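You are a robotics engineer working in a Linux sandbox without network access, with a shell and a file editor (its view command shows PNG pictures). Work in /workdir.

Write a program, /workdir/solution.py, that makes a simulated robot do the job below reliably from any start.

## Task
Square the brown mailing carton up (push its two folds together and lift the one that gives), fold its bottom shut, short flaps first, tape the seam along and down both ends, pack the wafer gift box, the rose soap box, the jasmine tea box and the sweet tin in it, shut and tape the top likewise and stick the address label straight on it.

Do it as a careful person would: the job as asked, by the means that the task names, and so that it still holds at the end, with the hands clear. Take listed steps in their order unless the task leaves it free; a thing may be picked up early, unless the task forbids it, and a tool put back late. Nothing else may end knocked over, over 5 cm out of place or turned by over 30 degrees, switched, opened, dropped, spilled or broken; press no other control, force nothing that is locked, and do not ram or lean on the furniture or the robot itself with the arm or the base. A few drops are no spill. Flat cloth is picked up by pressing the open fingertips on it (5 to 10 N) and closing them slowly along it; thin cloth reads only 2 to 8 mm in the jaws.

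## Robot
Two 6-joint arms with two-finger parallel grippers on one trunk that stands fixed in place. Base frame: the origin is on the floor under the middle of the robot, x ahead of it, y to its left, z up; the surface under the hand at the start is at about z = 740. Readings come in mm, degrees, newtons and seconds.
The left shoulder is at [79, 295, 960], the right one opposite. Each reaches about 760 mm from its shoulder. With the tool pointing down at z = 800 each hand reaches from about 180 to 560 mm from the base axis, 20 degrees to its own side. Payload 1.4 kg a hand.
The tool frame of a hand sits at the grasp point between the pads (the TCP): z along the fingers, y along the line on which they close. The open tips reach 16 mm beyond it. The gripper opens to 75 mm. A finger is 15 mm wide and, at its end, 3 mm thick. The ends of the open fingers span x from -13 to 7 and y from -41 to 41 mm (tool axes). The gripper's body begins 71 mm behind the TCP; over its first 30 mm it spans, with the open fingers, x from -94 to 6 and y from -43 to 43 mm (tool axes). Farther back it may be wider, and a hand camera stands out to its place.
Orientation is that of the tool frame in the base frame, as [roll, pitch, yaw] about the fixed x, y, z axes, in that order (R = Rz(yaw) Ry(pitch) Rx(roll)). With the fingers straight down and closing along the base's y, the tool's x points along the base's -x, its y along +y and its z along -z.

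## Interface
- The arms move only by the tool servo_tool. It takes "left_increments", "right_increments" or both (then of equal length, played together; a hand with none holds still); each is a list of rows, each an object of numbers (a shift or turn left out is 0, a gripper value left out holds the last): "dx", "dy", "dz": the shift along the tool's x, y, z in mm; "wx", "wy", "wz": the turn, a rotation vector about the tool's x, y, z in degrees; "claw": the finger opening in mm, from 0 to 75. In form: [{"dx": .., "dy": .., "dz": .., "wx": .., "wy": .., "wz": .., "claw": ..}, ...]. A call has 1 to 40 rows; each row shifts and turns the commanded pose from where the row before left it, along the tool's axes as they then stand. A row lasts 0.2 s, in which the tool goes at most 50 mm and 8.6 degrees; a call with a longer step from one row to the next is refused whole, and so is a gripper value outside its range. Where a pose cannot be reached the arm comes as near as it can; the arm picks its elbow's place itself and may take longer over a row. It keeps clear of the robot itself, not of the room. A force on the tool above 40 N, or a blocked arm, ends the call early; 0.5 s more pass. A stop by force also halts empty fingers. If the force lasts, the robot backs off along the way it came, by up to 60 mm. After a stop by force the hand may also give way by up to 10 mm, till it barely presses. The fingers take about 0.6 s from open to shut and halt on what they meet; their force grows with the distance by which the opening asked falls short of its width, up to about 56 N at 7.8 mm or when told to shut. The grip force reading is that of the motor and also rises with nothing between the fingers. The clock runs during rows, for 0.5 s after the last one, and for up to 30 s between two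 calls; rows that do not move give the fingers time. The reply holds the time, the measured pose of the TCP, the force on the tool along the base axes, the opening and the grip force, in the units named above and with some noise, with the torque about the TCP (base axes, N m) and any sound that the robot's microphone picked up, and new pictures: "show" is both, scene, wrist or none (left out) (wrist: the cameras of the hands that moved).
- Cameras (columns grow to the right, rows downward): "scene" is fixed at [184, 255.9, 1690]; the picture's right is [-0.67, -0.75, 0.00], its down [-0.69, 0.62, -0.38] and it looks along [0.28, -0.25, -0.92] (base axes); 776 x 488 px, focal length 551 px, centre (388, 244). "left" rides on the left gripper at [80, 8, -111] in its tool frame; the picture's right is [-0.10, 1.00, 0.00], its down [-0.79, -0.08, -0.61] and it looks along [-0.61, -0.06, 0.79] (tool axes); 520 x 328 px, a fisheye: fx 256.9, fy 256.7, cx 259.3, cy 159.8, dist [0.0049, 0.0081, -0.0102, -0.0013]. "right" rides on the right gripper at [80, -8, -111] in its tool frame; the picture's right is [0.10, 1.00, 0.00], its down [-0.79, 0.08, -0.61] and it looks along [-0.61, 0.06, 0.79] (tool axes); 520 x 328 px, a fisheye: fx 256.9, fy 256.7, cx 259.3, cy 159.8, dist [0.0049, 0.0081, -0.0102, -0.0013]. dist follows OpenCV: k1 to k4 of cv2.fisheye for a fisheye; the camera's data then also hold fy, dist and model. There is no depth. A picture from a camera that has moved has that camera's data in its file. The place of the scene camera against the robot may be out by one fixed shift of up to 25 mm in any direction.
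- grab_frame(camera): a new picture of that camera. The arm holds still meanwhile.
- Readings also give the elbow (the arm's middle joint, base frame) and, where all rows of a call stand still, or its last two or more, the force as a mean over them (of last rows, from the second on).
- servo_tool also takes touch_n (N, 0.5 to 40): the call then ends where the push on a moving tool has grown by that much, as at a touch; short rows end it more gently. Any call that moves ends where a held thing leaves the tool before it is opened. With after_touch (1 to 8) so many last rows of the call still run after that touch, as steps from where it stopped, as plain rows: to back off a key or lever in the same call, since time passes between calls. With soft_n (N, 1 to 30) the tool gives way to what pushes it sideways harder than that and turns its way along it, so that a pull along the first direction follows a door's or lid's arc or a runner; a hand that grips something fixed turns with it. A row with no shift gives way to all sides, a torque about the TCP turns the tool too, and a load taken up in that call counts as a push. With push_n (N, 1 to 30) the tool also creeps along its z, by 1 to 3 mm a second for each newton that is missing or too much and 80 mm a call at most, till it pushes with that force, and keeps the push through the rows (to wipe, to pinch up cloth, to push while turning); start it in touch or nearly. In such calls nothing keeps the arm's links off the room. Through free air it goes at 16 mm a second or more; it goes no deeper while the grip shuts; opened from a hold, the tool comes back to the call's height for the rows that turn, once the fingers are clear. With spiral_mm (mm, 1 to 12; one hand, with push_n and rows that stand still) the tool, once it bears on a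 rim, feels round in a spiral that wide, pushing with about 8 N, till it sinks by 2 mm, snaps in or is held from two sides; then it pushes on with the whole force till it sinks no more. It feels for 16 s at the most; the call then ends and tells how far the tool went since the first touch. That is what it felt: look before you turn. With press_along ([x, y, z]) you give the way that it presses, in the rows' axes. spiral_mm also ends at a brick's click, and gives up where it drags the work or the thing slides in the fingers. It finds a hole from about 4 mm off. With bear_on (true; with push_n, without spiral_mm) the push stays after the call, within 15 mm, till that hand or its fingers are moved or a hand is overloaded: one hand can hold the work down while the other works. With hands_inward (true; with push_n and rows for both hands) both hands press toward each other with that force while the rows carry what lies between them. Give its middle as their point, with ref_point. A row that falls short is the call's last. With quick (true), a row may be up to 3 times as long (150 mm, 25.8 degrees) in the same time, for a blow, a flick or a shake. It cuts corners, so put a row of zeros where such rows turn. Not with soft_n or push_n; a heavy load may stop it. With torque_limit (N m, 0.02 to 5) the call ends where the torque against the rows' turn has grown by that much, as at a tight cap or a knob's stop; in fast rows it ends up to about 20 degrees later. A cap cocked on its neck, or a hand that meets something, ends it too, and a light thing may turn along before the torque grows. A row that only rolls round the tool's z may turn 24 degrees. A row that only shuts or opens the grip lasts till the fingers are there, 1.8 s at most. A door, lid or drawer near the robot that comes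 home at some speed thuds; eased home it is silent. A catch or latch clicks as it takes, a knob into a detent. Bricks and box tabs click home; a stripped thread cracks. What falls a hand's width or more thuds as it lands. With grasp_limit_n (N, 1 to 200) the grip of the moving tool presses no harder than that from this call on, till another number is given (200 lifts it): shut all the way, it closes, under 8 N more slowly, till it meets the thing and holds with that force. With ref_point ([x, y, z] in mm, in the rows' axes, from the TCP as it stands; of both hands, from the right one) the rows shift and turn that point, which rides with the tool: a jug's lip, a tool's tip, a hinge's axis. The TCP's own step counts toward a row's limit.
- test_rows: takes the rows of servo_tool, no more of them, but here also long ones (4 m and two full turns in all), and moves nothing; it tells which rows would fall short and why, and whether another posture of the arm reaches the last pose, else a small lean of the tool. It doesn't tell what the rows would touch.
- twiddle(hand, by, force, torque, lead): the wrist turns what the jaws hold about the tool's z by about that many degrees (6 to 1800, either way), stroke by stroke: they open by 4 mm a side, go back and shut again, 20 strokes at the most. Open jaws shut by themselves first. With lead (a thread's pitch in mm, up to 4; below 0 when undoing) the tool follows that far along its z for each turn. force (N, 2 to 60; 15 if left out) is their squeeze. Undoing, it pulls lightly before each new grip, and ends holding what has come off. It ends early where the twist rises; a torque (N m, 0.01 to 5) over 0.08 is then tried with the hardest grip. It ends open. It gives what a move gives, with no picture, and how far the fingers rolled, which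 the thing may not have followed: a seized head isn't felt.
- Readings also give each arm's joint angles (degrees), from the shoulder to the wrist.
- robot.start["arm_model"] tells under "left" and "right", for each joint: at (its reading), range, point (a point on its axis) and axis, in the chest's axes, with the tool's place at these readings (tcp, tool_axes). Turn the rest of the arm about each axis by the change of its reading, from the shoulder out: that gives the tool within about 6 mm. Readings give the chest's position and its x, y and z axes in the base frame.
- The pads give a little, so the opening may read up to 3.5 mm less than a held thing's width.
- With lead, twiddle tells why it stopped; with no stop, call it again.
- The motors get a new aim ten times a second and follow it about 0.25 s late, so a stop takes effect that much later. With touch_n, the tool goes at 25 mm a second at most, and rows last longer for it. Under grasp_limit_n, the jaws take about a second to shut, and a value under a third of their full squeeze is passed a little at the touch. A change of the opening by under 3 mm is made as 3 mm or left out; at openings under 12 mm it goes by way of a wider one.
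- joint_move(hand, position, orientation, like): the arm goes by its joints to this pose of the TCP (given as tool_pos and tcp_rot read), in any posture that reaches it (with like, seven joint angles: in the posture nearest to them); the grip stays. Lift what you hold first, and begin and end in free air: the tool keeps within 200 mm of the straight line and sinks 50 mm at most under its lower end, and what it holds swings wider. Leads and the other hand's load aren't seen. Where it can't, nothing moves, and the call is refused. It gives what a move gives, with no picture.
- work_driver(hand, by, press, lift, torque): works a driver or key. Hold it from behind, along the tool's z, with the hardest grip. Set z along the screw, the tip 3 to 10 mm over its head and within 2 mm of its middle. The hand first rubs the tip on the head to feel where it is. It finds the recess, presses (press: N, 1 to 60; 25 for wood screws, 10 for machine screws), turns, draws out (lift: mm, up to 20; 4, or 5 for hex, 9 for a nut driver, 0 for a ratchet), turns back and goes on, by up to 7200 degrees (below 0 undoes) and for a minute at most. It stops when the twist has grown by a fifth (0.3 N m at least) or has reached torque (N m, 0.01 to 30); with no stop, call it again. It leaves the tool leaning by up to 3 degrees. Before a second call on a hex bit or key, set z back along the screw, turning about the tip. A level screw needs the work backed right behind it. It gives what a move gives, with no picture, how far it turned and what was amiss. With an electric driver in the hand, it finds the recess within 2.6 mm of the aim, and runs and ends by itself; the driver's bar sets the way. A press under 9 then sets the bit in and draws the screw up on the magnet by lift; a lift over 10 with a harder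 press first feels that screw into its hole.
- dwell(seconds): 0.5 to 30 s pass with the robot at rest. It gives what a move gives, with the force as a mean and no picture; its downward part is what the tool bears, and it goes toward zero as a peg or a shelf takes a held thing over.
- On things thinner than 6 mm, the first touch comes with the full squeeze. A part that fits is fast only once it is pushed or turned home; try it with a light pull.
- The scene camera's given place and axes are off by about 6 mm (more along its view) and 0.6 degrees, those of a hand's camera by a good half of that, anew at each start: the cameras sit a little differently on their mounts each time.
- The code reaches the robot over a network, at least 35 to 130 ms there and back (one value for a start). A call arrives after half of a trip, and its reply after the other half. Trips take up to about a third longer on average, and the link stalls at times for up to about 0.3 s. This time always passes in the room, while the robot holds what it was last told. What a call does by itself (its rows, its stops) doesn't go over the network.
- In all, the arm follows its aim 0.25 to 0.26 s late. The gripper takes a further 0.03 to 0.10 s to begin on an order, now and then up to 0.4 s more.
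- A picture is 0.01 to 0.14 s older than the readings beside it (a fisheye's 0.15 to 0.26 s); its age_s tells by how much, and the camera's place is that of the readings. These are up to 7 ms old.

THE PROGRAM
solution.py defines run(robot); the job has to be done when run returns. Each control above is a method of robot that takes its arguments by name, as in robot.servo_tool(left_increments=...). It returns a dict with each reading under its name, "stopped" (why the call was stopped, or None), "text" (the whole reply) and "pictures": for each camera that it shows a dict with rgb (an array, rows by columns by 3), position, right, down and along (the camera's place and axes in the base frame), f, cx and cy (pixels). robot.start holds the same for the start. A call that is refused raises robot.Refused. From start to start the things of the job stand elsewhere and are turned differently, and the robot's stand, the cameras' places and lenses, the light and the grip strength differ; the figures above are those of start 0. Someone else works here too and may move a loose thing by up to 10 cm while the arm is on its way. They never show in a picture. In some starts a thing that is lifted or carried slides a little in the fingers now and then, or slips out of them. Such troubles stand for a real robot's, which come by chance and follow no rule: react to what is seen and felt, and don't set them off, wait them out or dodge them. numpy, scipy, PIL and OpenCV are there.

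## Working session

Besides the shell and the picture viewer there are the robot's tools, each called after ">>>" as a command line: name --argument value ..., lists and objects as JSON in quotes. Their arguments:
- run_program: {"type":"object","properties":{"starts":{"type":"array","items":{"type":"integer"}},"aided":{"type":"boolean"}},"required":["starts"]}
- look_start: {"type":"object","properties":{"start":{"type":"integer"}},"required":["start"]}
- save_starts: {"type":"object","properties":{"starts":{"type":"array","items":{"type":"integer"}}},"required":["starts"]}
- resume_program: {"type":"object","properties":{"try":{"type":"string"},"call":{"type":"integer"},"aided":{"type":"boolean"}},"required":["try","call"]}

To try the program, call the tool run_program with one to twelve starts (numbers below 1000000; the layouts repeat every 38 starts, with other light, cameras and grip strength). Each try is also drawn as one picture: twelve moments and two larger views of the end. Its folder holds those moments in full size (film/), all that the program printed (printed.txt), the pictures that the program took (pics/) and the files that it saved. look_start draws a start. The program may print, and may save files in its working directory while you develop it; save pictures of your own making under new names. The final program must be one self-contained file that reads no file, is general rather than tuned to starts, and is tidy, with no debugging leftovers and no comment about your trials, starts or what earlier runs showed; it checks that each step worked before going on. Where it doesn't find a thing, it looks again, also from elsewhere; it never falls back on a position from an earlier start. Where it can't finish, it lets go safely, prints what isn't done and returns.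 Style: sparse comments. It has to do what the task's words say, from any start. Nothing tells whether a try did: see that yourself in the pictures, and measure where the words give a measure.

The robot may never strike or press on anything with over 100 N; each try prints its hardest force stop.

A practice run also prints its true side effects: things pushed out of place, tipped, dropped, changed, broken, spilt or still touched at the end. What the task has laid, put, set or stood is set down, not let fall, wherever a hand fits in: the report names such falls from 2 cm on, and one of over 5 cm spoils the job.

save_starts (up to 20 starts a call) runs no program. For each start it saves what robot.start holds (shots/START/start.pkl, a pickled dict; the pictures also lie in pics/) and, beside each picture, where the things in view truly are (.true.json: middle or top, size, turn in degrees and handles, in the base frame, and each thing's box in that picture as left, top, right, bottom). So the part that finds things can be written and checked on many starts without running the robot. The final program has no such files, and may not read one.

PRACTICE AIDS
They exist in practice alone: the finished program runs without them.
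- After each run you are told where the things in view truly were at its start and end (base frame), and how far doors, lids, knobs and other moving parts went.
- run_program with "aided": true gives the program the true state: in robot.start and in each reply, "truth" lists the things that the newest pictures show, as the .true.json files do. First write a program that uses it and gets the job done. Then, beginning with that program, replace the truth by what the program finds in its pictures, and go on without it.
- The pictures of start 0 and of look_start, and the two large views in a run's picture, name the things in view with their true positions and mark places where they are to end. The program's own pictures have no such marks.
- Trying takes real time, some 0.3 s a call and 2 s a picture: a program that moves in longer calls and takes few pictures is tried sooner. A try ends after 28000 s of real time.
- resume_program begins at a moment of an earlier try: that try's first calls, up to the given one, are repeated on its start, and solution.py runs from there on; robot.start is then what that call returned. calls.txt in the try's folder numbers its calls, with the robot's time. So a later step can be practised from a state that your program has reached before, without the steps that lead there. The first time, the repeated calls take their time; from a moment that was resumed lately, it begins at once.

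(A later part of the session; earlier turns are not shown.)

```bash
cd /workdir && cat src/base.py src/room.py src/arms.py
```

```text
"""Makes up a mailing carton, packs it, tapes it and labels it."""
from contextlib import suppress
from itertools import product

import cv2
import numpy as np
from scipy import ndimage
from scipy.optimize import least_squares
from scipy.sparse.csgraph import dijkstra
from scipy.spatial.transform import Rotation

LEFT, RIGHT = HANDS = ("left", "right")
OTHER = {LEFT: RIGHT, RIGHT: LEFT}
SIDE = {LEFT: 1.0, RIGHT: -1.0}
UP = np.array([0.0, 0.0, 1.0])
DOWN = np.diag([-1.0, 1.0, -1.0])
TABLE = 740.0


class Trouble(Exception):
    """A step did not work out."""


# ---------------------------------------------------------------- geometry

def vec(*a):
    return np.array(a, float)


def norm(v):
    return np.sqrt(np.einsum("...i,...i", v, v))


def unit(v):
    v = np.asarray(v, float)
    return v / np.maximum(norm(v), 1e-12)[..., None]


def cos(deg):
    return np.cos(np.radians(deg))


def sin(deg):
    return np.sin(np.radians(deg))


def atan(y, x):
    return np.degrees(np.arctan2(y, x))


def wrap(a, period=360.0):
    return (a + period / 2) % period - period / 2


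def spin(axis, deg):
    i, j = (axis + 1) % 3, (axis + 2) % 3
    R = np.zeros(np.shape(deg) + (3, 3))
    R[..., axis, axis] = 1
    R[..., i, i] = R[..., j, j] = cos(deg)
    R[..., j, i] = sin(deg)
    R[..., i, j] = -R[..., j, i]
    return R


def rx(deg):
    return spin(0, deg)


def ry(deg):
    return spin(1, deg)


def rz(deg):
    return spin(2, deg)


def turned(w):
    return Rotation.from_rotvec(np.radians(w)).as_matrix()


def rotvec(R):
    return np.degrees(Rotation.from_matrix(R).as_rotvec())


def pose(p=(0, 0, 0), R=np.eye(3)):
    T = np.zeros(np.broadcast_shapes(np.shape(p)[:-1], R.shape[:-2]) + (4, 4))
    T[..., :3, :3], T[..., :3, 3], T[..., 3, 3] = R, p, 1
    return T


def inv(T):
    return np.linalg.inv(T)


def apply(T, p):
    return np.asarray(p, float) @ T[..., :3, :3].swapaxes(-1, -2) + (T[..., None, :3, 3] if T.ndim > 2 else T[:3, 3])


def shifted(T, d):
    return pose(d) @ T


def raised(T, height):
    return shifted(T, UP * height)


def about(p, R):
    return pose(p, R) @ pose(-np.asarray(p, float))


def heading(T):
    return atan(T[1, 0], T[0, 0])


def placed(x, y, yaw):
    return pose(np.stack(np.broadcast_arrays(x, y, TABLE), -1), rz(yaw))


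def blend(A, B, s):
    s = np.asarray(s, float)[..., None]
    return pose(A[:3, 3] * (1 - s) + B[:3, 3] * s, A[:3, :3] @ turned(rotvec(A[:3, :3].T @ B[:3, :3]) * s))


def apart(A, B):
    return norm(A[:3, 3] - B[:3, 3]), norm(rotvec(A[:3, :3].T @ B[:3, :3]))


def axes(z, x):
    """Tool axes with the fingers along z and the camera's side as near to x as may be."""
    z = unit(z)
    x = unit(np.asarray(x, float) - z * np.dot(x, z))
    return np.column_stack([x, np.cross(z, x), z])


def down(yaw=0.0, lean=0.0, roll=0.0):
    """Fingers down, the camera behind them as seen along yaw; the tips lean ahead and roll to the left."""
    return rz(yaw) @ ry(-lean) @ rx(roll) @ DOWN


def tips(p, R):
    """The tool pose that has the middle between the fingertips at p."""
    return pose(p, R) @ pose((2, 0, -16))


# ---------------------------------------------------------------- arm model

UPPER, FORE, WRIST = 264.0, float(np.hypot(245, 60)), 74.0
FORE_BEND = atan(60, 245)
TOOL = vec(44, 0, 166.3)
Q_LOW = vec(-147, -87, 22, -87, 3, -116)
Q_HIGH = vec(147, 117, 174, 87, 177, 116)
STIFFNESS = vec(80, 80, 80, 10, 10, 10) * 1000 * np.pi / 180


def chain(hand, q):
    """Tool pose, and the place and axis of each joint."""
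    q1, q2, q3, q4, q5, q6 = np.moveaxis(np.asarray(q, float), -1, 0)
    R1 = rz(q1)
    base = vec(60, 300 * SIDE[hand], 960) + 0 * R1[..., 0]
    shoulder = base + 20 * R1[..., 0]
    elbow = shoulder + UPPER * (R1 @ ry(q2))[..., 2]
    wrist = elbow + FORE * (R1 @ ry(q2 + q3 - FORE_BEND))[..., 2]
    R4 = R1 @ ry(q2 + q3 + q4 - 180)
    cross = wrist - WRIST * R4[..., 2]
    R = R4 @ rx(90 - q5) @ rz(-q6) @ DOWN
    places = np.stack([base, shoulder, elbow, wrist, cross, cross], -2)
    turns = np.stack([R1[..., 2], R1[..., 1], R1[..., 1], R1[..., 1], -R4[..., 0], R[..., 2]], -2)
    return pose(cross + R @ TOOL, R), places, turns


def solve(hand, T):
    """Joint angles for poses, and by how many degrees they stay inside their ranges."""
    T = np.asarray(T)
    R = T[..., :3, :3]
    x, y, z = np.moveaxis(T[..., :3, 3] - R @ TOOL - vec(60, 300 * SIDE[hand], 960), -1, 0)
    q1 = atan(y, x)
    M = rz(-q1) @ R @ DOWN
    roll = np.degrees(np.arcsin(np.clip(-M[..., 1, 2], -1, 1)))
    pitch = wrap(atan(M[..., 0, 2], M[..., 2, 2]) + 60) - 60
    r, z = np.hypot(x, y) - 20 + WRIST * sin(pitch), z + WRIST * cos(pitch)
    reach = np.hypot(r, z)
    bend = np.degrees(np.arccos(np.clip((reach ** 2 - UPPER ** 2 - FORE ** 2) / (2 * UPPER * FORE), -1, cos(10))))
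    q2 = atan(r, z) - atan(FORE * sin(bend), UPPER + FORE * cos(bend))
    q3 = bend + FORE_BEND
    q = np.stack([q1, q2, q3, pitch + 180 - q2 - q3, 90 - roll, -atan(M[..., 1, 0], M[..., 1, 1])], -1)
    return q, np.minimum(np.minimum(q - Q_LOW, Q_HIGH - q).min(-1), (UPPER + FORE - 3 - reach) * 0.7)


def wind_up(hand, q, force, at):
    """How far the soft joints must be led for the tool to exert a force at one of its points."""
    T, places, turns = chain(hand, q)
    point = T[..., :3, 3] + T[..., :3, :3] @ np.asarray(at, float)
    return (turns * np.cross(point[..., None, :] - places, np.asarray(force, float))).sum(-1) / STIFFNESS


def pressing(hand, T, force, at=(-2, 0, 14)):
    q = solve(hand, T)[0]
    return chain(hand, q + wind_up(hand, q, force, at))[0]


def read_pose(reply, hand):
    R = Rotation.from_euler("xyz", reply[hand + "_tcp_rot"], degrees=True).as_matrix()
    return pose(reply[hand + "_tool_pos"], R)


# ---------------------------------------------------------------- clearance

HOLLOW = "carton's inside"


def block(T, low, high):
    low, high = vec(*low), vec(*high)
    return T @ pose((low + high) / 2), np.abs(high - low) / 2


def block_gap(solid, points):
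    T, half = solid
    d = np.abs(T[:3, :3].T @ np.reshape(points, (-1, 3)).T - (T[:3, 3] @ T[:3, :3])[:, None]) - half[:, None]
    return (norm(np.maximum(d, 0).T) + np.minimum(d.max(0), 0)).reshape(np.shape(points)[:-1])


def hand_balls(hand, opening):
    h, c = opening / 2, 8 * SIDE[hand]
    half = vec((-2, h + 2, 11, 5), (-5, h + 2, 0, 7), (-2, h + 4, -15, 8), (-22, h + 3, -15, 8), (-5, h + 7, -35, 11),
               (-42, h + 5, -36, 11), (-8, h + 9, -56, 15), (-75, h + 6, -58, 16), (-18, 22, -80, 23), (-72, 22, -80, 23),
               (-85, 47, -76, 12))
    middle = vec((-44, 0, -120, 32), (-44, 0, -175, 36), (20, c, -128, 9), (55, c, -128, 9), (88, c, -123, 19))
    return np.vstack([half, half * vec(1, -1, 1, 1), middle])


def arm_balls(hand, q, on_tool):
    """Middles and radii of balls that cover an arm and what rides on its tool."""
    T, places, turns = chain(hand, q)
    shoulder, elbow, wrist, cross = (places[..., i, :] for i in (1, 2, 3, 4))
    knee = elbow + 55 * np.cross(unit(wrist - elbow), turns[..., 2, :])
    ahead = -turns[..., 4, :]
    links = [(cross + 65 * ahead, 36), (wrist + 45 * ahead, 38), (wrist, 42), (elbow, 55)]
    links += [(wrist + (knee - wrist) * s, 38) for s in (0.2, 0.4, 0.6, 0.8)]
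    links += [(shoulder + (elbow - shoulder) * s, 52) for s in (0.25, 0.5, 0.75)]
    tool = np.einsum("...ij,nj->...ni", T[..., :3, :3], on_tool[:, :3]) + T[..., None, :3, 3]
    return (np.concatenate([tool, np.stack([p for p, _ in links], -2)], -2),
            np.concatenate([on_tool[:, 3], [r for _, r in links]]))


class Room:
    """What the arms must keep clear of."""

    def __init__(self):
        self.solids = {"table": [block(pose(), (100, -1200, 500), (1500, 1200, TABLE))],
                       "robot": [block(pose(), (-300, -435, 700), (172, 435, 864)),
                                 *(block(pose((60, y, 0)), (-50, -60, 800), (48, 60, 915)) for y in (-300, 300)),
                                 block(pose(), (-300, -170, 700), (0, 170, 1800))]}

    def gap(self, points, radii, skip=()):
        least = np.full(points.shape[:-2], 1e3)
        for name, solids in self.solids.items():
            if not name.startswith(tuple(skip)):
                for solid in solids:
                    least = np.minimum(least, (block_gap(solid, points) - radii).min(-1))
        return least


def balls_gap(a, b):
    squares = norm(a[0])[..., :, None] ** 2 + norm(b[0])[..., None, :] ** 2 - 2 * a[0] @ b[0].swapaxes(-1, -2)
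    return (np.sqrt(np.abs(squares)) - a[1][:, None] - b[1]).min((-1, -2))


def find_route(start, goal, gap, margin):
    """Joint waypoints from start to goal that keep the margin as well as the two ends allow."""
    scale = vec(7, 7, 6, 4.5, 3.5, 2.5)
    ends = np.array([start, goal])
    given = gap(ends) - 2

    def free(q):
        needed = (given + 0.12 * norm((q[:, None] - ends) * scale)).min(1)
        return gap(q) >= np.minimum(needed, margin)

    def linked(a, b):
        return free(np.linspace(a, b, int(norm((a - b) * scale) / 14) + 3)).all()

    if linked(start, goal):
        return [start, goal]
    rng = np.random.default_rng(0)
    for spread in (22, 35, 55):
        along = np.clip(rng.uniform(-0.3, 1.3, (500, 1)), 0, 1)
        q = start + (goal - start) * along + rng.normal(size=(500, 6)) * rng.uniform(0.15, 1, (500, 1)) * spread
        q = np.clip(q, Q_LOW + 4, Q_HIGH - 4)
        nodes = np.vstack([ends, q[free(q)][:200]])
        cost = norm((nodes[:, None] - nodes) * scale) + 15
        checked = set()
        for _ in range(500):
            length, before = dijkstra(cost, indices=0, return_predecessors=True)
            if not np.isfinite(length[1]):
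                break
            way = [1]
            while way[0]:
                way.insert(0, before[way[0]])
            for i, j in zip(way, way[1:]):
                if (i, j) not in checked and not linked(nodes[i], nodes[j]):
                    cost[i, j] = cost[j, i] = 0
                    break
                checked.add((i, j))
            else:
                return list(nodes[way])
    return None


# ---------------------------------------------------------------- moving

class Arms:
    """Turns poses into servo rows, and keeps track of what each hand was told and holds."""

    def __init__(self, robot, room):
        self.robot, self.room, self.reading = robot, room, robot.start
        self.flaws = dict.fromkeys(HANDS, (pose(), np.zeros(6)))
        self.aim = {h: self.at(h) for h in HANDS}
        self.sent = {h: read_pose(self.reading, h) for h in HANDS}
        self.load, self.shut = dict.fromkeys(HANDS), dict.fromkeys(HANDS, False)

    def zero_errors(self, hand, q):
        return self.flaws[hand][1] + wind_up(hand, q, -0.9 * UP, (-40, 0, -120))

    def truly(self, hand, motors):
        return self.flaws[hand][0] @ chain(hand, motors + self.zero_errors(hand, motors))[0]

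    def motors(self, hand, T):
        """The motor angles that truly give these poses, and the degrees that they have to spare."""
        q, spare = solve(hand, inv(self.flaws[hand][0]) @ T)
        q = q - self.zero_errors(hand, q)
        return q, np.minimum(spare, np.minimum(q - Q_LOW, Q_HIGH - q).min(-1))

    def at(self, hand, reading=None):
        return self.truly(hand, solve(hand, read_pose(reading or self.reading, hand))[0])

    def opening(self, hand):
        return self.reading[hand + "_opening"]

    def force(self, hand):
        return vec(*(self.reading.get(hand + "_mean force") or self.reading[hand + "_contact_force"]))

    def balls(self, hand, q=None, opening=None):
        on_tool = hand_balls(hand, self.opening(hand) if opening is None else opening)
        if self.load[hand]:
            on_tool = np.vstack([on_tool, self.load[hand]["balls"]])
        return arm_balls(hand, solve(hand, self.at(hand))[0] if q is None else q, on_tool)

    def ease(self, hand, poses, skip=(), opening=None, other=True):
        """How comfortably a hand takes a path, or each of many: spare degrees, or half the spare millimetres."""
        poses = np.array(poses, ndmin=3)
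        paths = poses.reshape(-1, *poses.shape[-3:])
        motors, spare = self.motors(hand, paths)
        spare = spare.min(-1)
        able = spare > -6
        if able.any():
            balls = self.balls(hand, solve(hand, paths[able])[0], opening)
            gap = self.room.gap(*balls, skip)
            if other:
                as_read = self.balls(hand, motors[able], opening)
                gap = np.min([gap, self.room.gap(*as_read, self.room.solids.keys() - {"robot"}) + 2,
                              balls_gap(balls, self.balls(OTHER[hand])) - 10], 0)
            spare[able] = np.minimum(spare[able], gap.min(-1) / 2)
        return spare.reshape(poses.shape[:-3])[()]

    def ease_both(self, paths, skip=(), opening=None):
        between = balls_gap(*(self.balls(h, solve(h, paths[h])[0], opening) for h in HANDS)).min()
        return min((between - 10) / 2, *(self.ease(h, paths[h], skip, opening, other=False) for h in HANDS))

    def command(self, hand, T):
        q = self.motors(hand, T)[0]
        if self.load[hand]:
            q = q + wind_up(hand, q, UP * self.load[hand]["weight"], self.load[hand]["middle"])
        return chain(hand, np.clip(q, Q_LOW, Q_HIGH))[0]

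    def move(self, paths, speed=200, claw=None, rest=0, turn=40, **options):
        """Leads the hands together through their waypoints, at speed mm and turn degrees a second."""
        paths = {h: np.reshape(p, (-1, 4, 4)) for h, p in paths.items()}
        track = {h: [self.sent[h]] for h in paths}
        for k in range(max(map(len, paths.values()))):
            goal = {h: self.command(h, p[min(k, len(p) - 1)]) for h, p in paths.items()}
            steps = [np.divide(apart(track[h][-1], goal[h]), (speed * 0.2, turn * 0.2)) for h in paths]
            n = max(1, int(np.ceil(np.max(steps))))
            for h in paths:
                track[h] += list(blend(track[h][-1], goal[h], np.arange(1, n + 1) / n))
        for h in paths:
            track[h] += track[h][-1:] * rest
            self.aim[h] = paths[h][-1]
        claw = claw if isinstance(claw, dict) else dict.fromkeys(paths, claw)
        for first in range(0, len(track[h]) - 1, 40):
            self.send({h: t[first:first + 41] for h, t in track.items()}, claw, options)

    def send(self, track, claw, options):
        rows = {}
        if not any(self.shut[h] for h in track):
            options = {"grasp_limit_n": 200, **options}
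        for h, poses in track.items():
            steps = inv(np.array(poses[:-1])) @ np.array(poses[1:])
            values = np.hstack([steps[:, :3, 3], rotvec(steps[:, :3, :3])]).tolist()
            grip = {} if claw.get(h) is None else {"claw": float(claw[h])}
            self.shut[h] = grip["claw"] == 0 if grip else self.shut[h]
            rows[h + "_increments"] = [dict(zip(("dx", "dy", "dz", "wx", "wy", "wz"), v), **grip) for v in values]
        self.reading = reply = self.robot.servo_tool(**rows, **options)
        self.sent.update({h: poses[-1] for h, poses in track.items()})
        cut_short = reply["stopped"] or "out of reach" in reply["text"] and "a pose was out of reach"
        if cut_short:
            for h in HANDS:
                self.sent[h], self.aim[h] = read_pose(reply, h), self.at(h)
        for h, load in self.load.items():
            if load and (self.opening(h) < load["width"] - 12 or "(%s hand): the held thing left" % h in reply["text"]):
                self.load[h] = None
                raise Trouble("the %s slipped out of the fingers" % load["name"])
        if cut_short:
            raise Trouble(cut_short)

    def go(self, hand, path, **options):
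        self.move({hand: path}, **options)

    def grip(self, hand, opening, **options):
        self.go(hand, self.aim[hand], claw=opening, **options)
        return self.opening(hand)

    def settle(self, hand, T, within=1.5):
        """Goes to a pose and works off what friction leaves of the way."""
        self.go(hand, T, speed=100, rest=1)
        for _ in range(2):
            miss = T[:3, 3] - self.at(hand)[:3, 3]
            if norm(miss) > within:
                self.go(hand, shifted(self.aim[hand], np.clip(miss, -8, 8)), rest=1)

    def travel(self, hand, T, claw=None, rest=0):
        """Goes to a pose by a way that keeps clear of everything."""
        start, goal = solve(hand, self.aim[hand])[0], solve(hand, T)[0]
        if self.motors(hand, T)[1] < -4:
            raise Trouble("the %s hand cannot reach its place" % hand)
        other = self.balls(OTHER[hand])
        opening = max(self.opening(hand), claw or 0)

        def gap(q):
            balls = self.balls(hand, q, opening)
            return np.minimum(self.room.gap(*balls, [HOLLOW]), balls_gap(balls, other) - 10)

        way = find_route(start, goal, gap, 22) or find_route(start, goal, gap, 7)
        if way is None:
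            raise Trouble("there is no clear way for the %s hand" % hand)
        fine = chain(hand, np.vstack([np.linspace(a, b, int(np.abs(a - b).max() * 2) + 2)
                                      for a, b in zip(way, way[1:])]))[0]
        steps = inv(fine[:-1]) @ fine[1:]
        pace = (36, 7) if self.load[hand] else (44, 7.6)
        rows = np.cumsum(np.maximum(norm(steps[:, :3, 3]) / pace[0], norm(rotvec(steps[:, :3, :3])) / pace[1]))
        marks = np.searchsorted(rows, np.linspace(0, rows[-1], int(rows[-1]) + 2)[1:-1])
        self.go(hand, [*fine[marks + 1], T], speed=248, turn=42.5, claw=claw, rest=rest)
        read = read_pose(self.reading, hand)
        if not self.load[hand] and np.any(np.greater(apart(read, self.sent[hand]), (12, 5))):
            self.sent[hand] = read
            self.go(hand, T, rest=rest)

    def jump(self, hand, T):
        """Goes by the joints, which also makes the commanded pose certain again."""
        C = self.command(hand, T)
        with suppress(self.robot.Refused):
            angles = Rotation.from_matrix(C[:3, :3]).as_euler("xyz", degrees=True)
            self.reading = self.robot.joint_move(hand=hand, position=C[:3, 3].tolist(), orientation=angles.tolist())
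            self.sent[hand], self.aim[hand] = C, T
            if self.reading["stopped"]:
                self.sent[hand], self.aim[hand] = read_pose(self.reading, hand), self.at(hand)


def worry(ease, enough=6):
    """A cost that grows as the ease falls short."""
    return np.where(ease > -4, (np.maximum(enough - ease, 0) / 5) ** 2, np.inf)


def choose(options, rate, what, enough=6):
    """The first option that rates well enough, or else the best one that will just do."""
    rated = []
    for option in options:
        rated.append((rate(option), option))
        if rated[-1][0] >= enough:
            break
    score, option = max(rated, key=lambda pair: pair[0], default=(-99, None))
    if score < -4:
        raise Trouble("no room or reach to " + what)
    return option
```

```bash
cd /workdir && cat src/shapes.py src/eyes.py
```

```text
# ---------------------------------------------------------------- the things
# A carton's frame lies on the table under its middle: x away from the robot, y to the left along the seam.

HALF_W, HALF_L, WALL, FLAP, BOARD = 75.0, 105.0, 101.0, 76.5, 3.8
OUT_W, OUT_L = HALF_W + BOARD, HALF_L + BOARD
HALF_TUBE = WALL / 2 + FLAP
RIM = {"bottom": FLAP + WALL, "top": BOARD / 2 + WALL}
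ROLLER, ROLL, HANDLE = vec(141, -51, 30), vec(36.5, 7.3, 30), vec(-52, -21, 30)
GOODS = {"wafer gift box": (110, 50, 34, "yellow"), "rose soap box": (80, 52, 30, "pink"),
         "jasmine tea box": (75, 50, 38, "teal"), "sweet tin": (52, 52, 35, "shiny red")}
TOP_ONLY = dict(rings=(1,), uprights=False)
BEAM = slab((-70, -420, 810), (180, 400, 865), "grey")


class Shape:
    """A thing's parts, and how its angles arrange them in its frame."""

    odds = 1.0

    def __init__(self, parts, arrange=None, angles=(), leeway=(), yaws=(-90, 90), doubt=400, probes=None):
        self.parts, self.angles, self.leeway, self.yaws, self.doubt = parts, vec(*angles), leeway, yaws, doubt
        self.arrange = arrange or (lambda angles: pose(np.zeros((len(parts), 3))))
        corners = [apply(T, part.corners) for part, T in zip(parts, self.arrange(self.angles))]
        self.corners = np.vstack(corners)
        self.outline = cv2.convexHull(np.float32(self.corners[:, :2]))[:, 0]
        rng = np.random.default_rng(0)
        count = 40 // len(parts) + 1
        inner = [(part.colour, 0.9 * rng.dirichlet(np.full(len(c), 1.5 / len(c)), count) @ c + 0.1 * c.mean(0))
                 for part, c in zip(parts, corners)]
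        ways = rz(np.arange(0, 360, 22.5))[:, :, 0]
        reach = [next(r for r in range(0, 400, 4) if cv2.pointPolygonTest(
            self.outline, tuple(map(float, self.outline.mean(0) + r * way[:2])), True) < -12) for way in ways]
        self.probes = probes or inner + [("table", vec(*self.outline.mean(0), 0) + ways * np.c_[reach])]

    def blocks(self, T):
        return [block(T @ P, part.corners.min(0), part.corners.max(0))
                for part, P in zip(self.parts, self.arrange(self.angles))]


def carton_panels(shear, upper, lower):
    """Poses of the walls (far, left, near, right) and their flaps, about the middle of the upright tube."""
    poses = []
    for i in range(4):
        middle = vec(0, HALF_L, 0) if i % 2 else HALF_W * vec(cos(shear), sin(shear), 0)
        wall = pose(middle * (1 if i < 2 else -1), rz(90 * i + shear * (i % 2))) @ pose((BOARD / 2, 0, 0))
        hinge = UP * (WALL / 2 - BOARD * (i % 2))
        poses += [wall, wall @ pose(hinge, ry(-upper[i])), wall @ pose(-hinge, rx(180) @ ry(-lower))]
    return np.array(poses)


def carton_shape(end, flaps=(0, 0, 0, 0), leeway=(0.01,) * 5, shear=0):
    """The carton with its bottom or its top end up, or lying with its open end toward the robot."""
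    parts = []
    for half, short in [(HALF_L, 0), (HALF_W, BOARD)] * 2:
        parts += [slab((-BOARD / 2, -half, short - WALL / 2), (BOARD / 2, half, WALL / 2 - short), "card")]
        parts += [slab((-BOARD / 2, 2 - half, 0), (BOARD / 2, half - 2, FLAP - short / 3), "card")] * 2

    def arrange(a):
        if end in RIM:
            return raised(carton_panels(a[0], a[1:], 90 * (end == "top")), RIM[end] - WALL / 2)
        body = pose((0, HALF_W * sin(a[0]), BOARD + HALF_W * cos(a[0])), ry(-90))
        return body @ carton_panels(a[0], a[1:], 90 * (end == "tipped"))

    shape = Shape(parts, arrange, (shear, *flaps), leeway)
    shape.end = end
    return shape


class Loose(Shape):
    """A thing that can be picked up, lying turned by R. Let go when turned by onward, it falls toward its proper face."""

    def __init__(self, parts, R, onward, balls, weight, squeeze, **search):
        def resting(R):
            return pose(-UP * min((part.corners @ R[2]).min() for part in parts), R)

        self.lie, self.weight, self.squeeze = resting(R), weight, squeeze
        super().__init__(parts, lambda angles: np.array([self.lie] * len(parts)), **search)
        self.tipped = None if onward is None else resting(onward) @ inv(self.lie)
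        self.balls = np.c_[apply(self.lie, balls[:, :3]), balls[:, 3]]
        self.width, self.holds, self.turns = None, [], (0, 180)

    def load(self, grip):
        return dict(grip=grip, width=self.width, weight=self.weight, middle=apply(inv(grip), self.balls[:, :3].mean(0)),
                    balls=np.c_[apply(inv(grip), self.balls[:, :3]), self.balls[:, 3]])


def good_lies(x, y, z, colour):
    part = drum((0, 0), x / 2, -z / 2, z / 2, colour) if x == y else slab((-x / 2, -y / 2, -z / 2), (x / 2, y / 2, z / 2), colour)
    balls = vec(*product((17 - x / 2, 0, x / 2 - 17), (-10, 10), [0], [22]))
    for R, onward in [(rx(0), None), (rx(90), rx(42)), (rx(90) @ rz(90), rx(52) @ rz(90))][:3 - (x == y)]:
        is_round = x == y and onward is None
        shape = Loose([part], R, onward, balls, 1, 11 if colour == "teal" else 22, yaws=(0, 1) if is_round else (-90, 90))
        length, shape.width, height = np.abs(R) @ (x, y, z)
        shape.holds = [(0, 0, height - 15), (22 - length / 2, 0, height - 15)][:1 + (length > 60)]
        shape.turns = range(0, 360, 30 if is_round else 180)
        yield shape


def gun_lies():
    parts = [drum(ROLL, 36, 56, 58, "red", **TOP_ONLY), drum(ROLL, 54, 6.5, 54.5, "tape"),
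             slab((-152, -32, 16), (-23, -10, 44), "red"), drum(ROLLER, 11.5, 0, 57, "dark")]
    balls = vec((141, -51, 44, 14), (141, -51, 16, 14), (115, -35, 15, 16), (*ROLL, 30), (-138, -21, 30, 18),
                (-105, -21, 30, 18), (-70, -21, 30, 18), *[(*(ROLL + rz(a) @ (28, 0, 0)), 28) for a in range(0, 360, 60)])
    on_back, on_front = ry(-21.8) @ rx(-90), ry(-6) @ rx(90)
    for R, onward in ((rx(0), None), (on_back, rx(45) @ on_back), (on_front, rx(-45) @ on_front), (rx(180), rx(-14) @ on_back)):
        shape = Loose(parts[int(abs(R[2, 2]) < 0.5):], R, onward, balls, 4.5, 200, yaws=(-180, 180), doubt=900)
        shape.width, shape.holds = np.abs(R[1]) @ (0, 22, 28), [apply(shape.lie, HANDLE) + (4, 0, -13)]
        yield shape


def leaflet_shape():
    sheet, across = pose((-96, 0, 2), ry(28)), range(-200, 201, 25)
    margin = [(0, y, 14) for y in across] + list(product([0], (-203, 203), range(40, 290, 40)))
    table = [(-110, y, 0) for y in across] + list(product((-90, -70, -50), (-228, 228), [0]))
    drawings = list(product([0], (-148, -135, -122, -13, 0, 13, 122, 135, 148), (45, 130, 215)))
    return Shape([slab((0, -210, 0), (1, 210, 297), "paper")], lambda a: sheet[None], doubt=20000,
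                 probes=[("paper", apply(sheet, margin)), ("table", vec(*table)), ("card", apply(sheet, drawings))])


LIES = {"gun": list(gun_lies()), **{name: list(good_lies(*size)) for name, size in GOODS.items()}}
SHAPES = {
    "flat carton": Shape([slab((-127, -255, 9), (127, -45, 12.9), "card", **TOP_ONLY),
                          slab((-122, -150, 0), (122, 0, BOARD), "card", **TOP_ONLY),
                          slab((-127, -105, 0), (127, 105, 4.5), "card", **TOP_ONLY)],
                         lambda a: np.array([pose(), pose((0, 105, 3.5), rx(-2)), pose()]), yaws=(-75, 75)),
    "feeder": Shape([slab((-83.5, -38.5, 75), (31.5, 38.5, 76), "white", **TOP_ONLY),
                     slab((-51, -59, 0), (58, 59, 74.3), "grey")], doubt=3000),
    "leaflet": leaflet_shape(),
    **{name: lies[0] for name, lies in LIES.items()}}


def finger_shape():
    """Straight stretches of the open fingers' outline as the hand's own camera sees it."""
    plates = [Prism(outline, -0.1, 0, "black", uprights=False, only=(0,)) for outline in (
        [(-35.5, 0), (-54.6, -30), (0, -30)], [(64.9, -42), (52.3, -12), (38, -42)], [(48.6, -2), (45.8, 14), (38, -2)])]
    poses = np.array([pose((0, 41.5, 0), rx(90))] + [pose((0, 0, 0), rz(90) @ rx(90))] * 2)
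    return plates * 2, np.vstack([poses, np.diag([1, -1, 1, 1]) @ poses])


# ---------------------------------------------------------------- seeing

class Eyes:
    """Finds the things in the pictures, and learns from them how the cameras and the arms are truly set."""

    def __init__(self, robot, arms):
        self.robot, self.arms = robot, arms
        self.gain = dict.fromkeys(("scene", *HANDS), np.ones(3))
        self.askew = dict.fromkeys(("scene", *HANDS), pose())
        self.places, self.shapes, self.doubts = {}, dict(SHAPES), {}
        self.table = vec((-100, -900), (1100, -900), (1100, 900), (-100, 900))

    def view(self, camera, reading=None):
        reading = reading or self.arms.reading
        if camera not in reading["pictures"]:
            reading["pictures"][camera] = self.robot.grab_frame(camera=camera)["pictures"][camera]
        view = View(reading["pictures"][camera], self.gain[camera])
        view.camera = camera
        if camera in HANDS:
            view.motors = solve(camera, read_pose(reading, camera))[0]
            view.given = inv(read_pose(reading, camera)) @ view.given
        view.T = self.camera_pose(view)
        view.hide_part(BEAM)
        for hand in HANDS:
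            T, half = self.arms.at(hand, reading), reading[hand + "_opening"] / 2
            if hand != camera:
                view.hide_balls(*arm_balls(hand, solve(hand, T)[0], hand_balls(hand, 2 * half)))
                continue
            finger = [*product((-16, 5), (half, half + 8), (17,)), *product((-90, 0), (half, half + 30), (-45, -72))]
            for corners in (finger, finger * vec(1, -1, 1), list(product((-94, 0), (-47, 0, 47), (-63, -150)))):
                view.hide(apply(T, corners))
        return view

    def camera_pose(self, view):
        holder = self.arms.truly(view.camera, view.motors) if view.camera in HANDS else pose()
        return holder @ view.given @ self.askew[view.camera]

    def others(self, name):
        return [(part, T @ P) for other, T in self.places.items() if other != name for shape in [self.shapes[other]]
                for part, P in zip(shape.parts, shape.arrange(shape.angles))]

    def refine(self, name, shape, views, guess):
        def frame(x):
            return guess @ pose((x[0], x[1], 0), rz(x[2]))

        x, count, share = fit(views, shape.parts, lambda x: frame(x) @ shape.arrange(x[3:]), (0, 0, 0, *shape.angles),
                              (30, 30, np.ptp(shape.yaws) / 8, *shape.leeway), others=self.others(name))
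        colour = self.colour_score(shape, views, frame(x)[None])[0]
        return dict(T=frame(x), shape=shape, angles=x[3:], count=count, colour=colour, share=share * np.clip(min(count / 24, colour / 15), 0, 1))

    def colour_score(self, shape, views, poses, thinning=1):
        return sum(view.evidence(colour, apply(poses, points[::thinning])).sum(1) for view in views for colour, points in shape.probes)

    def candidates(self, name, shape, views, near, spread):
        """The poses at which the thing's colours fit the pictures best."""
        step = max(7, np.ptp(shape.outline, axis=0).min() / 12)
        colour, points = shape.probes[0]
        middle = points.mean(0) * (1, 1, 0)
        grid = np.mgrid[-spread:spread:step, -spread:spread:step, 0:1].reshape(3, -1).T + apply(near, middle)
        grid = grid[self.on_table(grid[:, None]) > -60]
        ring = rz(vec(0, 90, 180, 270)) @ vec(1.6 * step, 0, points[:, 2].mean())
        score = sum(view.evidence(colour, grid[:, None] + ring).sum(1) for view in views)
        yaws = np.arange(*shape.yaws, min(12, 3000 / np.ptp(shape.outline, axis=0).max())) + heading(near) * (name == "carton")
        poses = (pose(grid[np.argsort(-score)[:shape.doubt], None], rz(yaws)) @ pose(-middle)).reshape(-1, 4, 4)
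        for thinning, keep in ((5, 1500), (1, 400)):
            poses = poses[np.argsort(-self.colour_score(shape, views, poses, thinning))[:keep]]
        picked = []
        for T in poses:
            if len(picked) < 6 and all(np.any(np.greater(apart(T, P), (3 * step, 30))) for P in picked):
                picked.append(T)
        return picked

    def locate(self, name, views, guess=None):
        """Tries the guess first, then its surroundings; with no guess, the whole table. Of shapes in doubt, the best wins."""
        shapes = self.doubts.get(name) or [self.shapes[name]]
        tries = [] if guess is None else [self.refine(name, shape, views, guess) for shape in shapes]
        if not any(t["share"] > 0.7 for t in tries):
            for shape in shapes:
                for T in self.candidates(name, shape, views, *((placed(550, 0, 0), 720) if guess is None else (guess, 140))):
                    tries.append(self.refine(name, shape, views, T))
                    if tries[-1]["share"] > 0.7:
                        break
        found = max(tries, key=lambda t: t["share"] ** 2 * t["count"] * t["shape"].odds)
        print('  ',name,[(t['count'],round(float(t['share']),2),int(t['colour']),shapes.index(t['shape'])) for t in sorted(tries,key=lambda t:-t["share"]**2*t["count"])[:3]],np.int_(found['T'][:2,3]),int(heading(found['T'])),np.int_(found['angles']))
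        if found["share"] < 0.42:
            return None
        self.places[name], self.shapes[name], self.doubts[name] = found["T"], found["shape"], None
        self.shapes[name].angles = found["angles"]
        return found

    def learn_mounts(self, readings):
        parts, poses = finger_shape()
        for hand in HANDS:
            views = [View(r["pictures"][hand]) for r in readings]
            given = inv(read_pose(readings[0], hand)) @ views[0].T
            for view in views:
                view.T = given
            x = fit(views, parts, lambda x: poses, (0, 0, 0), (4, 4, 4), cameras=lambda x: [given @ pose(x)] * len(views))[0]
            self.askew[hand] = pose(x)

    def learn_colours(self, views):
        """Balances each camera so that the flat carton has the same brown in all of them."""
        points = apply(self.places["flat carton"], list(product(range(-100, 101, 20), range(-230, 81, 20), [10])))
        for camera in self.gain:
            seen = np.vstack([sample(v.rgb, v.project(points))[v.evidence("card", points) > 0.3]
                              for v in views if v.camera == camera])
            if len(seen) > 10:
                gain = self.gain[camera] * vec(0.72, 0.564, 0.396) / np.median(seen, 0)
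                self.gain[camera] = np.clip(gain / gain.mean(), 0.85, 1.15) * np.clip(gain.mean(), 0.8, 1.8)

    def learn_flaws(self, views, reaches):
        """Fits the joints' zero errors, the cameras' errors and the things' places to all the views at once.
        The tool is known to be read well where it stood at the start."""
        names, askew, places = list(self.places), dict(self.askew), dict(self.places)
        flaws = self.arms.flaws
        home = {h: solve(h, read_pose(self.robot.start, h))[0] for h in HANDS}

        def cameras(x):
            self.askew["scene"] = pose(x[:3], turned(x[3:6]))
            for hand, v in zip(HANDS, x[6:36].reshape(2, 15)):
                self.askew[hand] = pose(askew[hand][:3, 3], turned(v[:3]))
                flaws[hand] = pose((0, 0, 0), turned(v[3:6])), v[9:]
                miss = (self.arms.truly(hand, home[hand]) - chain(hand, home[hand])[0])[:3, 3]
                flaws[hand] = shifted(flaws[hand][0], v[6:9] - miss), v[9:]
            return [self.camera_pose(view) for view in views]

        def place(x):
            for name, v in zip(names, x[36:].reshape(-1, 3)):
                self.places[name] = places[name] @ pose((v[0], v[1], 0), rz(v[2]))
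            return np.vstack([self.places[n] @ self.shapes[n].arrange(self.shapes[n].angles) for n in names])

        usual = [0, 0, 0, 0, -0.7, 0, 2, 0, 1, 0, 0.5, 0, 0, 0, 0]
        leeway = [0.5, 0.5, 0.5, 0.5, 1, 0.1, 5, 5, 5, 0.5, 1.3, 1.3, 6, 1.3, 7]
        x, _, share = fit(views, [p for n in names for p in self.shapes[n].parts], place,
                          [0] * 6 + usual * 2 + [0, 0, 0] * len(names),
                          [20] * 3 + [1] * 3 + leeway * 2 + [60, 60, 10] * len(names), reaches, cameras)
        cameras(x)
        place(x)
        return share

    def learn_table(self, views):
        grid = np.moveaxis(np.mgrid[0:1100:5, -800:800:5, TABLE:TABLE + 1][..., 0], 0, -1)
        votes = sum(view.evidence("table", grid) for view in views)
        patches, _ = ndimage.label(ndimage.binary_opening(votes > 0.5, iterations=3))
        sizes = np.bincount(patches.ravel())
        green = grid[(patches > 0) & (sizes[patches] > 0.1 * sizes[1:].max())]
        covered = apply(self.places["flat carton"], list(product((-110, 110), (-240, 90), [0])))
        self.table = cv2.convexHull(np.float32(np.vstack([green, covered])[:, :2]))[:, 0]

    def on_table(self, points):
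        """How far within the table's edge the outermost of the points lies."""
        inward = unit(np.roll(self.table, -1, 0) - self.table)[:, ::-1] * (-1, 1)
        return (points[..., :2] @ inward.T - (self.table * inward).sum(1)).min((-1, -2))
```

```bash
cd /workdir && cat src/bench.py src/job.py src/pack.py
```

```text
# ---------------------------------------------------------------- finding, picking and placing

def stance(hand, x, y, z, yaw, lean, roll):
    return pose((x, y * SIDE[hand], z), down(yaw * SIDE[hand], lean, roll * SIDE[hand]))


AHEAD, INWARD, OUTWARD = (270, 150, 950, -10, 0, 0), (400, 310, 985, -75, 12, 15), (350, 130, 965, 35, 0, -25)
PARKED = (300, 420, 980, 0, 5, -20)
BESIDE = ((380, 420, 978, 5, 9, -22), (400, 470, 985, 20, 10, -25))
ASIDE = (220, 520, 985, -20, 10, 10)
ELSEWHERE = (PARKED, (420, 400, 985, 30, 15, -25), ASIDE, (260, 380, 985, -60, 30, 0))


def near(A, B, distance, angle):
    return np.all(np.less(apart(A, B), (distance, angle)))


class Bench:
    """Knows where the things on the table are, and moves them about."""

    def __init__(self, robot):
        self.robot, self.room = robot, Room()
        self.arms = Arms(robot, self.room)
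        self.eyes = Eyes(robot, self.arms)
        self.spot = None
        self.reserved, self.homes, self.failed = [], {}, []

    def note(self, name, T, *shapes):
        """Remembers a thing's place, with its likeliest shape first."""
        if shapes:
            self.eyes.shapes[name], self.eyes.doubts[name] = shapes[0], shapes
        self.eyes.places[name], self.room.solids[name] = T, self.eyes.shapes[name].blocks(T)
        if name == "carton":
            corners = self.eyes.shapes[name].corners
            self.room.solids[HOLLOW] = [block(T, corners.min(0) + 12, corners.max(0) - 12)]

    def forget(self, name):
        del self.eyes.places[name], self.room.solids[name]
        self.eyes.doubts[name] = LIES.get(name)

    def park(self, *hands, place=PARKED):
        for h in hands:
            if not near(self.arms.aim[h], stance(h, *place), 5, 5):
                self.arms.travel(h, stance(h, *place), claw=None if self.arms.load[h] else 75, rest=1)

    def make_way(self, hand, poses):
        """Parks the other hand clear of these poses."""
        def gap(place):
            other = self.arms.balls(OTHER[hand], solve(OTHER[hand], stance(OTHER[hand], *place))[0])
            return balls_gap(self.arms.balls(hand, solve(hand, poses)[0]), other).min()

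        self.park(OTHER[hand], place=max((PARKED, ASIDE), key=lambda place: min(gap(place), 40)))

    def survey(self):
        """Looks over the table from several postures, and learns from that where everything is."""
        readings = []
        for left, right in ((AHEAD, AHEAD), (INWARD, OUTWARD), (OUTWARD, INWARD), (PARKED, PARKED)):
            self.arms.move({LEFT: stance(LEFT, *left), RIGHT: stance(RIGHT, *right)}, claw=75, rest=2, show="wrist")
            readings.append(self.arms.reading)
        self.take_stock(readings)
        for name, T in list(self.eyes.places.items()):
            self.note(name, T)
        for name in SHAPES.keys() - self.eyes.places.keys() - {"leaflet"}:
            self.look(name)
        return True

    def take_stock(self, readings):
        arms, eyes = self.arms, self.eyes
        eyes.learn_mounts(readings)

        def views():
            return [eyes.view("scene", readings[-1])] + [eyes.view(h, r) for r in readings for h in HANDS]

        if not any(eyes.locate("flat carton", [view]) for view in views()):
            raise Trouble("the carton is not to be seen")
        eyes.learn_colours(views())
        eyes.learn_flaws(views(), (32, 24, 16, 10, 6))
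        for name in SHAPES:
            eyes.locate(name, views(), eyes.places.get(name))
        eyes.learn_flaws(views(), (8, 5, 3, 2, 2))
        arms.aim = {h: arms.at(h) for h in HANDS}
        eyes.learn_table(views())

    def glance(self, name, cameras=("scene", *HANDS), guess=None):
        views = [self.eyes.view(camera) for camera in cameras]
        found = self.eyes.locate(name, views, self.eyes.places.get(name) if guess is None else guess)
        if found:
            self.note(name, found["T"])
        return found

    def look(self, name, cameras=("scene", *HANDS), guess=None):
        """Where a thing is now. If it does not show from here, the free hands look from elsewhere."""
        found = self.glance(name, cameras, guess)
        for place in ELSEWHERE:
            if found:
                break
            for h in HANDS:
                if h in cameras and not self.arms.load[h] and (place is PARKED or self.arms.ease(h, stance(h, *place)) > 3):
                    self.park(h, place=place)
            found = self.glance(name, guess=guess) or self.eyes.locate(name, [self.eyes.view(c) for c in ("scene", *HANDS)])
        if not found:
            raise Trouble("the %s is not to be seen" % name)
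        self.note(name, found["T"])
        return found["T"]

    def look_round(self):
        self.park(*HANDS)
        for name in (*LIES, "feeder"):
            if name in self.eyes.places or name == "gun":
                self.glance(name)

    def elbow_room(self, points, *skip):
        return self.room.gap(points + 30 * UP, 0, ("table", "robot", *skip))

    def footprint(self, name, T):
        corners = self.eyes.shapes[name].outline
        outline = np.vstack([np.linspace(a, b, int(norm(b - a) / 30) + 1, endpoint=False)
                             for a, b in zip(corners, np.roll(corners, 1, 0))] + [corners.mean(0)])
        return apply(T, np.c_[outline, np.zeros(len(outline))])

    def out_of_way(self, name, T):
        """How far a thing here is from the space that the carton needs."""
        points = self.footprint(name, T)
        return np.min([norm(points - self.spot[:3, 3]) - 135] + [block_gap(b, points) for b in self.reserved], (0, -1))

    def room_for(self, name, T):
        points = self.footprint(name, T)
        return np.min([self.eyes.on_table(points), self.elbow_room(points, name), self.out_of_way(name, T)], 0)

    def gape(self, name):
        return min(self.eyes.shapes[name].width + 34, 75)

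    def grip_ease(self, name, hand, tools):
        """The ease of tool poses at a thing. It is lower near those at which a grip has failed."""
        ease = self.arms.ease(hand, np.stack([tools, raised(tools, 70)], -3), (name,), self.gape(name), other=False)
        for T in (T for h, T in self.failed if h == hand):
            alike = (norm((tools - T)[..., :3, 3]) < 25) & (norm((tools - T)[..., :3, :3]).max(-1) < 0.2)
            ease = np.where(alike, np.minimum(ease, 4) - 3, ease)
        return ease

    def pick(self, name, hand, grip, lift=60):
        """Takes a thing by a grip in its own frame, unless a look from above shows that it has been moved."""
        arms, planned, shape = self.arms, self.eyes.places[name], self.eyes.shapes[name]
        arms.travel(hand, raised(planned @ grip, 70), claw=75, rest=1)
        T = self.look(name, ("scene", hand))
        if not near(T, planned, 20, 10) or self.eyes.shapes[name] is not shape:
            return False
        if not near(arms.aim[hand], planned @ grip, 75, 5):
            arms.travel(hand, raised(T @ grip, 70))
        self.failed.append((hand, T @ grip))
        arms.go(hand, raised(T @ grip, 42), claw=self.gape(name), speed=100)
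        arms.settle(hand, T @ grip, 2.5)
        if near(arms.at(hand), T @ grip, 7, 6) and -5 < arms.grip(hand, 0, grasp_limit_n=shape.squeeze) - shape.width < 12:
            arms.load[hand] = dict(shape.load(grip), name=name, taken=T)
            self.failed.pop()
            self.homes.setdefault(name, T)
            self.forget(name)
        else:
            arms.grip(hand, 75)
        arms.go(hand, raised(T @ grip, lift if arms.load[hand] else 70), speed=100)
        return bool(arms.load[hand])

    def put(self, hand, T, drag=False):
        arms, load = self.arms, self.arms.load[hand]
        name, goal = load["name"], T @ load["grip"]
        if drag:
            arms.go(hand, raised(goal, 6), speed=60, turn=25)
        else:
            arms.travel(hand, raised(goal, 60))
            arms.settle(hand, raised(goal, 14), 4)
        arms.load[hand] = None
        arms.go(hand, raised(arms.aim[hand], -7 if drag else -15), speed=50, rest=1)
        arms.grip(hand, self.gape(name))
        if T[2, 2] > 0.99:
            self.note(name, T, self.eyes.shapes[name])
            return arms.go(hand, raised(goal, 70), speed=150)
        clear = goal @ pose(-45 * UP)
        arms.go(hand, [clear, raised(clear, 110)], speed=80)
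        self.park(hand)

    def grips(self, name, askew=False):
        """Grips in the thing's frame that keep clear of it, with what speaks against each."""
        shape = self.eyes.shapes[name]
        slants = [(-30, -20, -10, 0, 10, 20, 30), (-24, -12, 0, 12, 24)] if askew else [[0], [0]]
        hold, turn, lean, roll, skew = np.array(list(product(range(len(shape.holds)), shape.turns, (-15, 0, 12, 25, 38, 50), *slants))).T
        grips = pose(R=rz(turn * (hold > 0))) @ tips(np.array(shape.holds)[hold], down(skew + turn * (hold == 0), lean, roll))
        balls = hand_balls(RIGHT, self.gape(name))
        clear = np.min([block_gap(b, apply(grips, balls[:, :3])) - balls[:, 3] for b in shape.blocks(pose())], (0, -1)) > -3
        return grips[clear], (0.3 * hold + np.abs(lean - 12) / 200 + 1.5 * askew + (roll ** 2 + skew ** 2) / 900)[clear]

    def plan_shift(self, name, T, wanted):
        """The first of the cheapest series of regrips that ends at a wanted place, or that tips a fallen thing over."""
        tipped = self.eyes.shapes[name].tipped
        places = placed(*np.mgrid[100:700:35, -700:560:35, 0:360:15].reshape(3, -1)) @ pose(R=rz(heading(T)))
        crowded = worry(self.room_for(name, places) / 3 - (4 if tipped is None else 10), 5)
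        places, crowded = places[crowded < np.inf], crowded[crowded < np.inf]
        if tipped is None:
            places, crowded = np.vstack([places, [self.homes.get(name, T)]]), np.r_[crowded, 3]
            to_go = crowded + wanted(places)
        else:
            places, crowded, to_go = np.vstack([places, places @ tipped]), np.r_[crowded, crowded], np.r_[crowded + np.inf, crowded]
        ways = [(h, grip, cost, worry(self.grip_ease(name, h, places @ grip))) for h in HANDS for grip, cost in zip(*self.grips(name))]
        for _, _, cost, strain in ways * 3:
            to_go = np.minimum(to_go, crowded + strain + 1 + cost + (strain + to_go).min())
        far = norm(places[:, :2, 3] - T[:2, 3]) + 1.5 * norm(rotvec(T[:3, :3].T @ places[:, :3, :3]))
        to_go += far / 1500
        moves = [(cost + worry(self.grip_ease(name, h, T @ grip)) + strain + to_go, places, h, grip, False) for h, grip, cost, strain in ways]
        close = (far < 130) & (places[:, 2, 2] > 0.99)
        grips, costs = self.grips(name, askew=True)
        for h in HANDS if close.any() else ():
            first = costs + worry(self.grip_ease(name, h, T @ grips))
            moves += [(first[k] + worry(self.grip_ease(name, h, places[close] @ grips[k])) + to_go[close], places[close], h, grips[k], True)
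                      for k in np.argsort(first)[:25]]
        totals, places, hand, grip, drag = min(moves, key=lambda move: move[0].min())
        print('   shift', name, hand, 'drag' * drag, 'cost %.1f' % totals.min(), np.int_(T[:2, 3]), int(heading(T)), '->', np.int_(places[totals.argmin()][:2, 3]), int(heading(places[totals.argmin()])), 'z', grip[:3, 2])
        if totals.min() == np.inf:
            raise Trouble("no room or reach to move the " + name)
        return hand, grip, places[totals.argmin()], drag

    def bring(self, name, wanted):
        """Moves a thing till it lies on its proper face at a place that costs little. Grips that are askew only drag it."""
        moves = 0
        for _ in range(9):
            T = self.look(name)
            if self.eyes.shapes[name].tipped is None and wanted(T[None])[0] < 0.7 + 0.6 * moves:
                return moves
            hand, grip, goal, drag = self.plan_shift(name, T, wanted)
            self.make_way(hand, np.array([T, goal]) @ grip)
            if self.pick(name, hand, grip, 6 if drag else 60):
                self.put(hand, goal, drag)
                moves += 1
        raise Trouble("the %s cannot be brought to its place" % name)

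    def let_go(self):
        """Backs off, puts down what is held, and parks the hands."""
        arms = self.arms
        for h in (RIGHT, LEFT):
            with suppress(Trouble):
                opening = min(arms.opening(h) + 16, 75) if arms.shut[h] and not arms.load[h] else None
                arms.go(h, arms.at(h), claw=opening)
                if self.room.gap(*arms.balls(h), ("robot",)) < 60:
                    ways = [raised(arms.at(h) @ pose(-back * UP), up) for back, up in ((20, 75), (25, 40), (45, 10), (0, 45), (20, 0))]
                    arms.go(h, choose(ways, lambda T: arms.motors(h, T)[1], "back off", 1), speed=80)
        for h in (LEFT, RIGHT):
            with suppress(Trouble):
                if arms.load[h] and "taken" in arms.load[h]:
                    self.put(h, arms.load[h]["taken"])
                self.park(h)
        for h in HANDS:
            with suppress(Trouble):
                self.park(h)
            arms.jump(h, stance(h, *PARKED))


# ---------------------------------------------------------------- the job

class Job(Labeller):
    """Each step looks first, and gives True once nothing is left for it to do."""

    def make_room(self):
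        def cost(T):
            later = self.gun_cost(T) if name == "gun" else self.good_cost(name, T)
            return worry(self.out_of_way(name, T), 0) + np.minimum(later, 0.6)

        self.find_spot()
        self.find_flat_spot()
        for name in LIES:
            if name not in self.eyes.places or self.out_of_way(name, self.eyes.places[name]) < -2:
                self.bring(name, cost)
        self.slide_flat()
        return True

    def change_sides(self):
        return self.turn(heading(self.packing_spot()) + 180)

    def clear_off(self):
        self.park(*HANDS)
        return True

    def steps(self):
        packing = [("packing the " + name, self.pack, name) for name in GOODS]
        return [("finding the things", self.survey), ("making room", self.make_room),
                ("squaring the carton up", self.square_up), ("standing it on end", self.stand_up, "bottom"),
                ("shutting and taping its bottom", self.seal, "bottom"),
                ("turning it over", self.tip_over), ("standing it on its bottom", self.stand_up, "top"),
                *packing[:2], ("turning it round", self.change_sides), *packing[2:],
                ("shutting and taping its top", self.seal, "top"), ("sticking the label on", self.label),
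                ("putting the tape gun back", self.return_gun), ("taking the hands away", self.clear_off)]

    def finish(self, what, step, *args):
        for _ in range(10):
            try:
                if step(*args):
                    return True
            except (Trouble, self.robot.Refused) as trouble:
                print("While %s: %s." % (what, trouble))
                self.let_go()
        return False


def run(robot):
    job = Job(robot)
    steps = job.steps()
    while steps and job.finish(*steps[0]):
        del steps[0]
    if steps:
        job.let_go()
        print("Not done: %s." % ", ".join(step[0] for step in steps))


# ---------------------------------------------------------------- packing

# Side (left, right), and how far along the seam the good and the fingers are from the carton's middle.
SLOTS = {"wafer gift box": (1, 50, 43), "rose soap box": (-1, 64, 48),
         "jasmine tea box": (1, 58, 46), "sweet tin": (-1, 48, 48)}


class Packer(Taper):
    """Puts the goods into the open carton with the right hand, whose wrist only fits in along the far wall."""

    def packing_grip(self, name, yaw):
        """The hand only fits into the carton with its camera's side raised."""
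        _, middle, fingers = SLOTS[name]
        return pose(R=rz(yaw)) @ tips((middle - fingers, 0, GOODS[name][2] - 15), down(0, -fingers / 2.05))

    def packing_eases(self, name, T):
        return self.grip_ease(name, RIGHT, T[..., None, :, :] @ self.packing_grip(name, LIES[name][0].turns))

    def good_cost(self, name, T):
        """How badly a good lies here for being taken straight into the carton."""
        return worry(self.packing_eases(name, T).max(-1))

    def way_in(self, name):
        """From above the carton's middle, where the flaps leave most room, down to the good's place."""
        def path(tilt):
            side, y, _ = SLOTS[name]
            x, y, z, roll = vec((tilt, y - 20, 205, tilt), (tilt, y - 17, 150, 0.7 * tilt), (5, y - 10, 100, 4),
                                (24, y - 5, 72, 17), (36, y, 54, 20), (36, y, 17, 22)).T
            return self.eyes.places["carton"] @ pose(np.c_[x, side * y, z], ry(-roll)) @ self.packing_grip(name, -90 * side)

        return choose(map(path, (8, 14, 20)), lambda way: self.arms.ease(RIGHT, way, ("carton",)), "reach into the carton")

    def inside(self, name):
        """Whether a patch of the good's colour shows in the carton, from afar or else from above either end."""
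        points = apply(self.eyes.places["carton"], np.mgrid[-70:71:5, -100:101:5, 35:36].T[0])
        for slot in (None, *list(SLOTS)[:2]):
            if slot:
                self.arms.travel(RIGHT, self.way_in(slot)[0], claw=75, rest=1)
            shown = self.eyes.view(RIGHT if slot else "scene").evidence(GOODS[name][3], points)
            print('   inside', name, slot, ndimage.uniform_filter(shown, 5, mode="constant").max())
            if ndimage.uniform_filter(shown, 5, mode="constant").max() > 0.65:
                return True
        self.park(RIGHT)
        return False

    def pack(self, name):
        arms = self.arms
        self.look_round()
        if name not in self.eyes.places:
            self.carton()
            if self.inside(name):
                return True
            self.look(name)
        self.bring(name, lambda T: self.good_cost(name, T))
        self.turn(heading(self.packing_spot()))
        path, eases = self.way_in(name), self.packing_eases(name, self.eyes.places[name])
        if eases.max() < -4 or not self.pick(name, RIGHT, self.packing_grip(name, LIES[name][0].turns[eases.argmax()])):
            return False
        arms.travel(RIGHT, path[0])
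        with suppress(Trouble):
            arms.go(RIGHT, path[1:-1], speed=90)
            arms.go(RIGHT, path[-1], speed=60, rest=1)
        print('   at', (inv(self.eyes.places["carton"]) @ arms.at(RIGHT))[:3, 3], 'for', (inv(self.eyes.places["carton"]) @ path[-1])[:3, 3])
        pic('scene', RIGHT)
        height = arms.at(RIGHT)[2, 3]
        if height < path[-1, 2, 3] + 48:
            arms.load[RIGHT] = None
            arms.grip(RIGHT, GOODS[name][1] + 7)
        arms.go(RIGHT, [T for T in path[:0:-1] if T[2, 3] > height + 5] + [path[0]], speed=120)
        if arms.load[RIGHT]:
            raise Trouble("the %s does not go in" % name)
```

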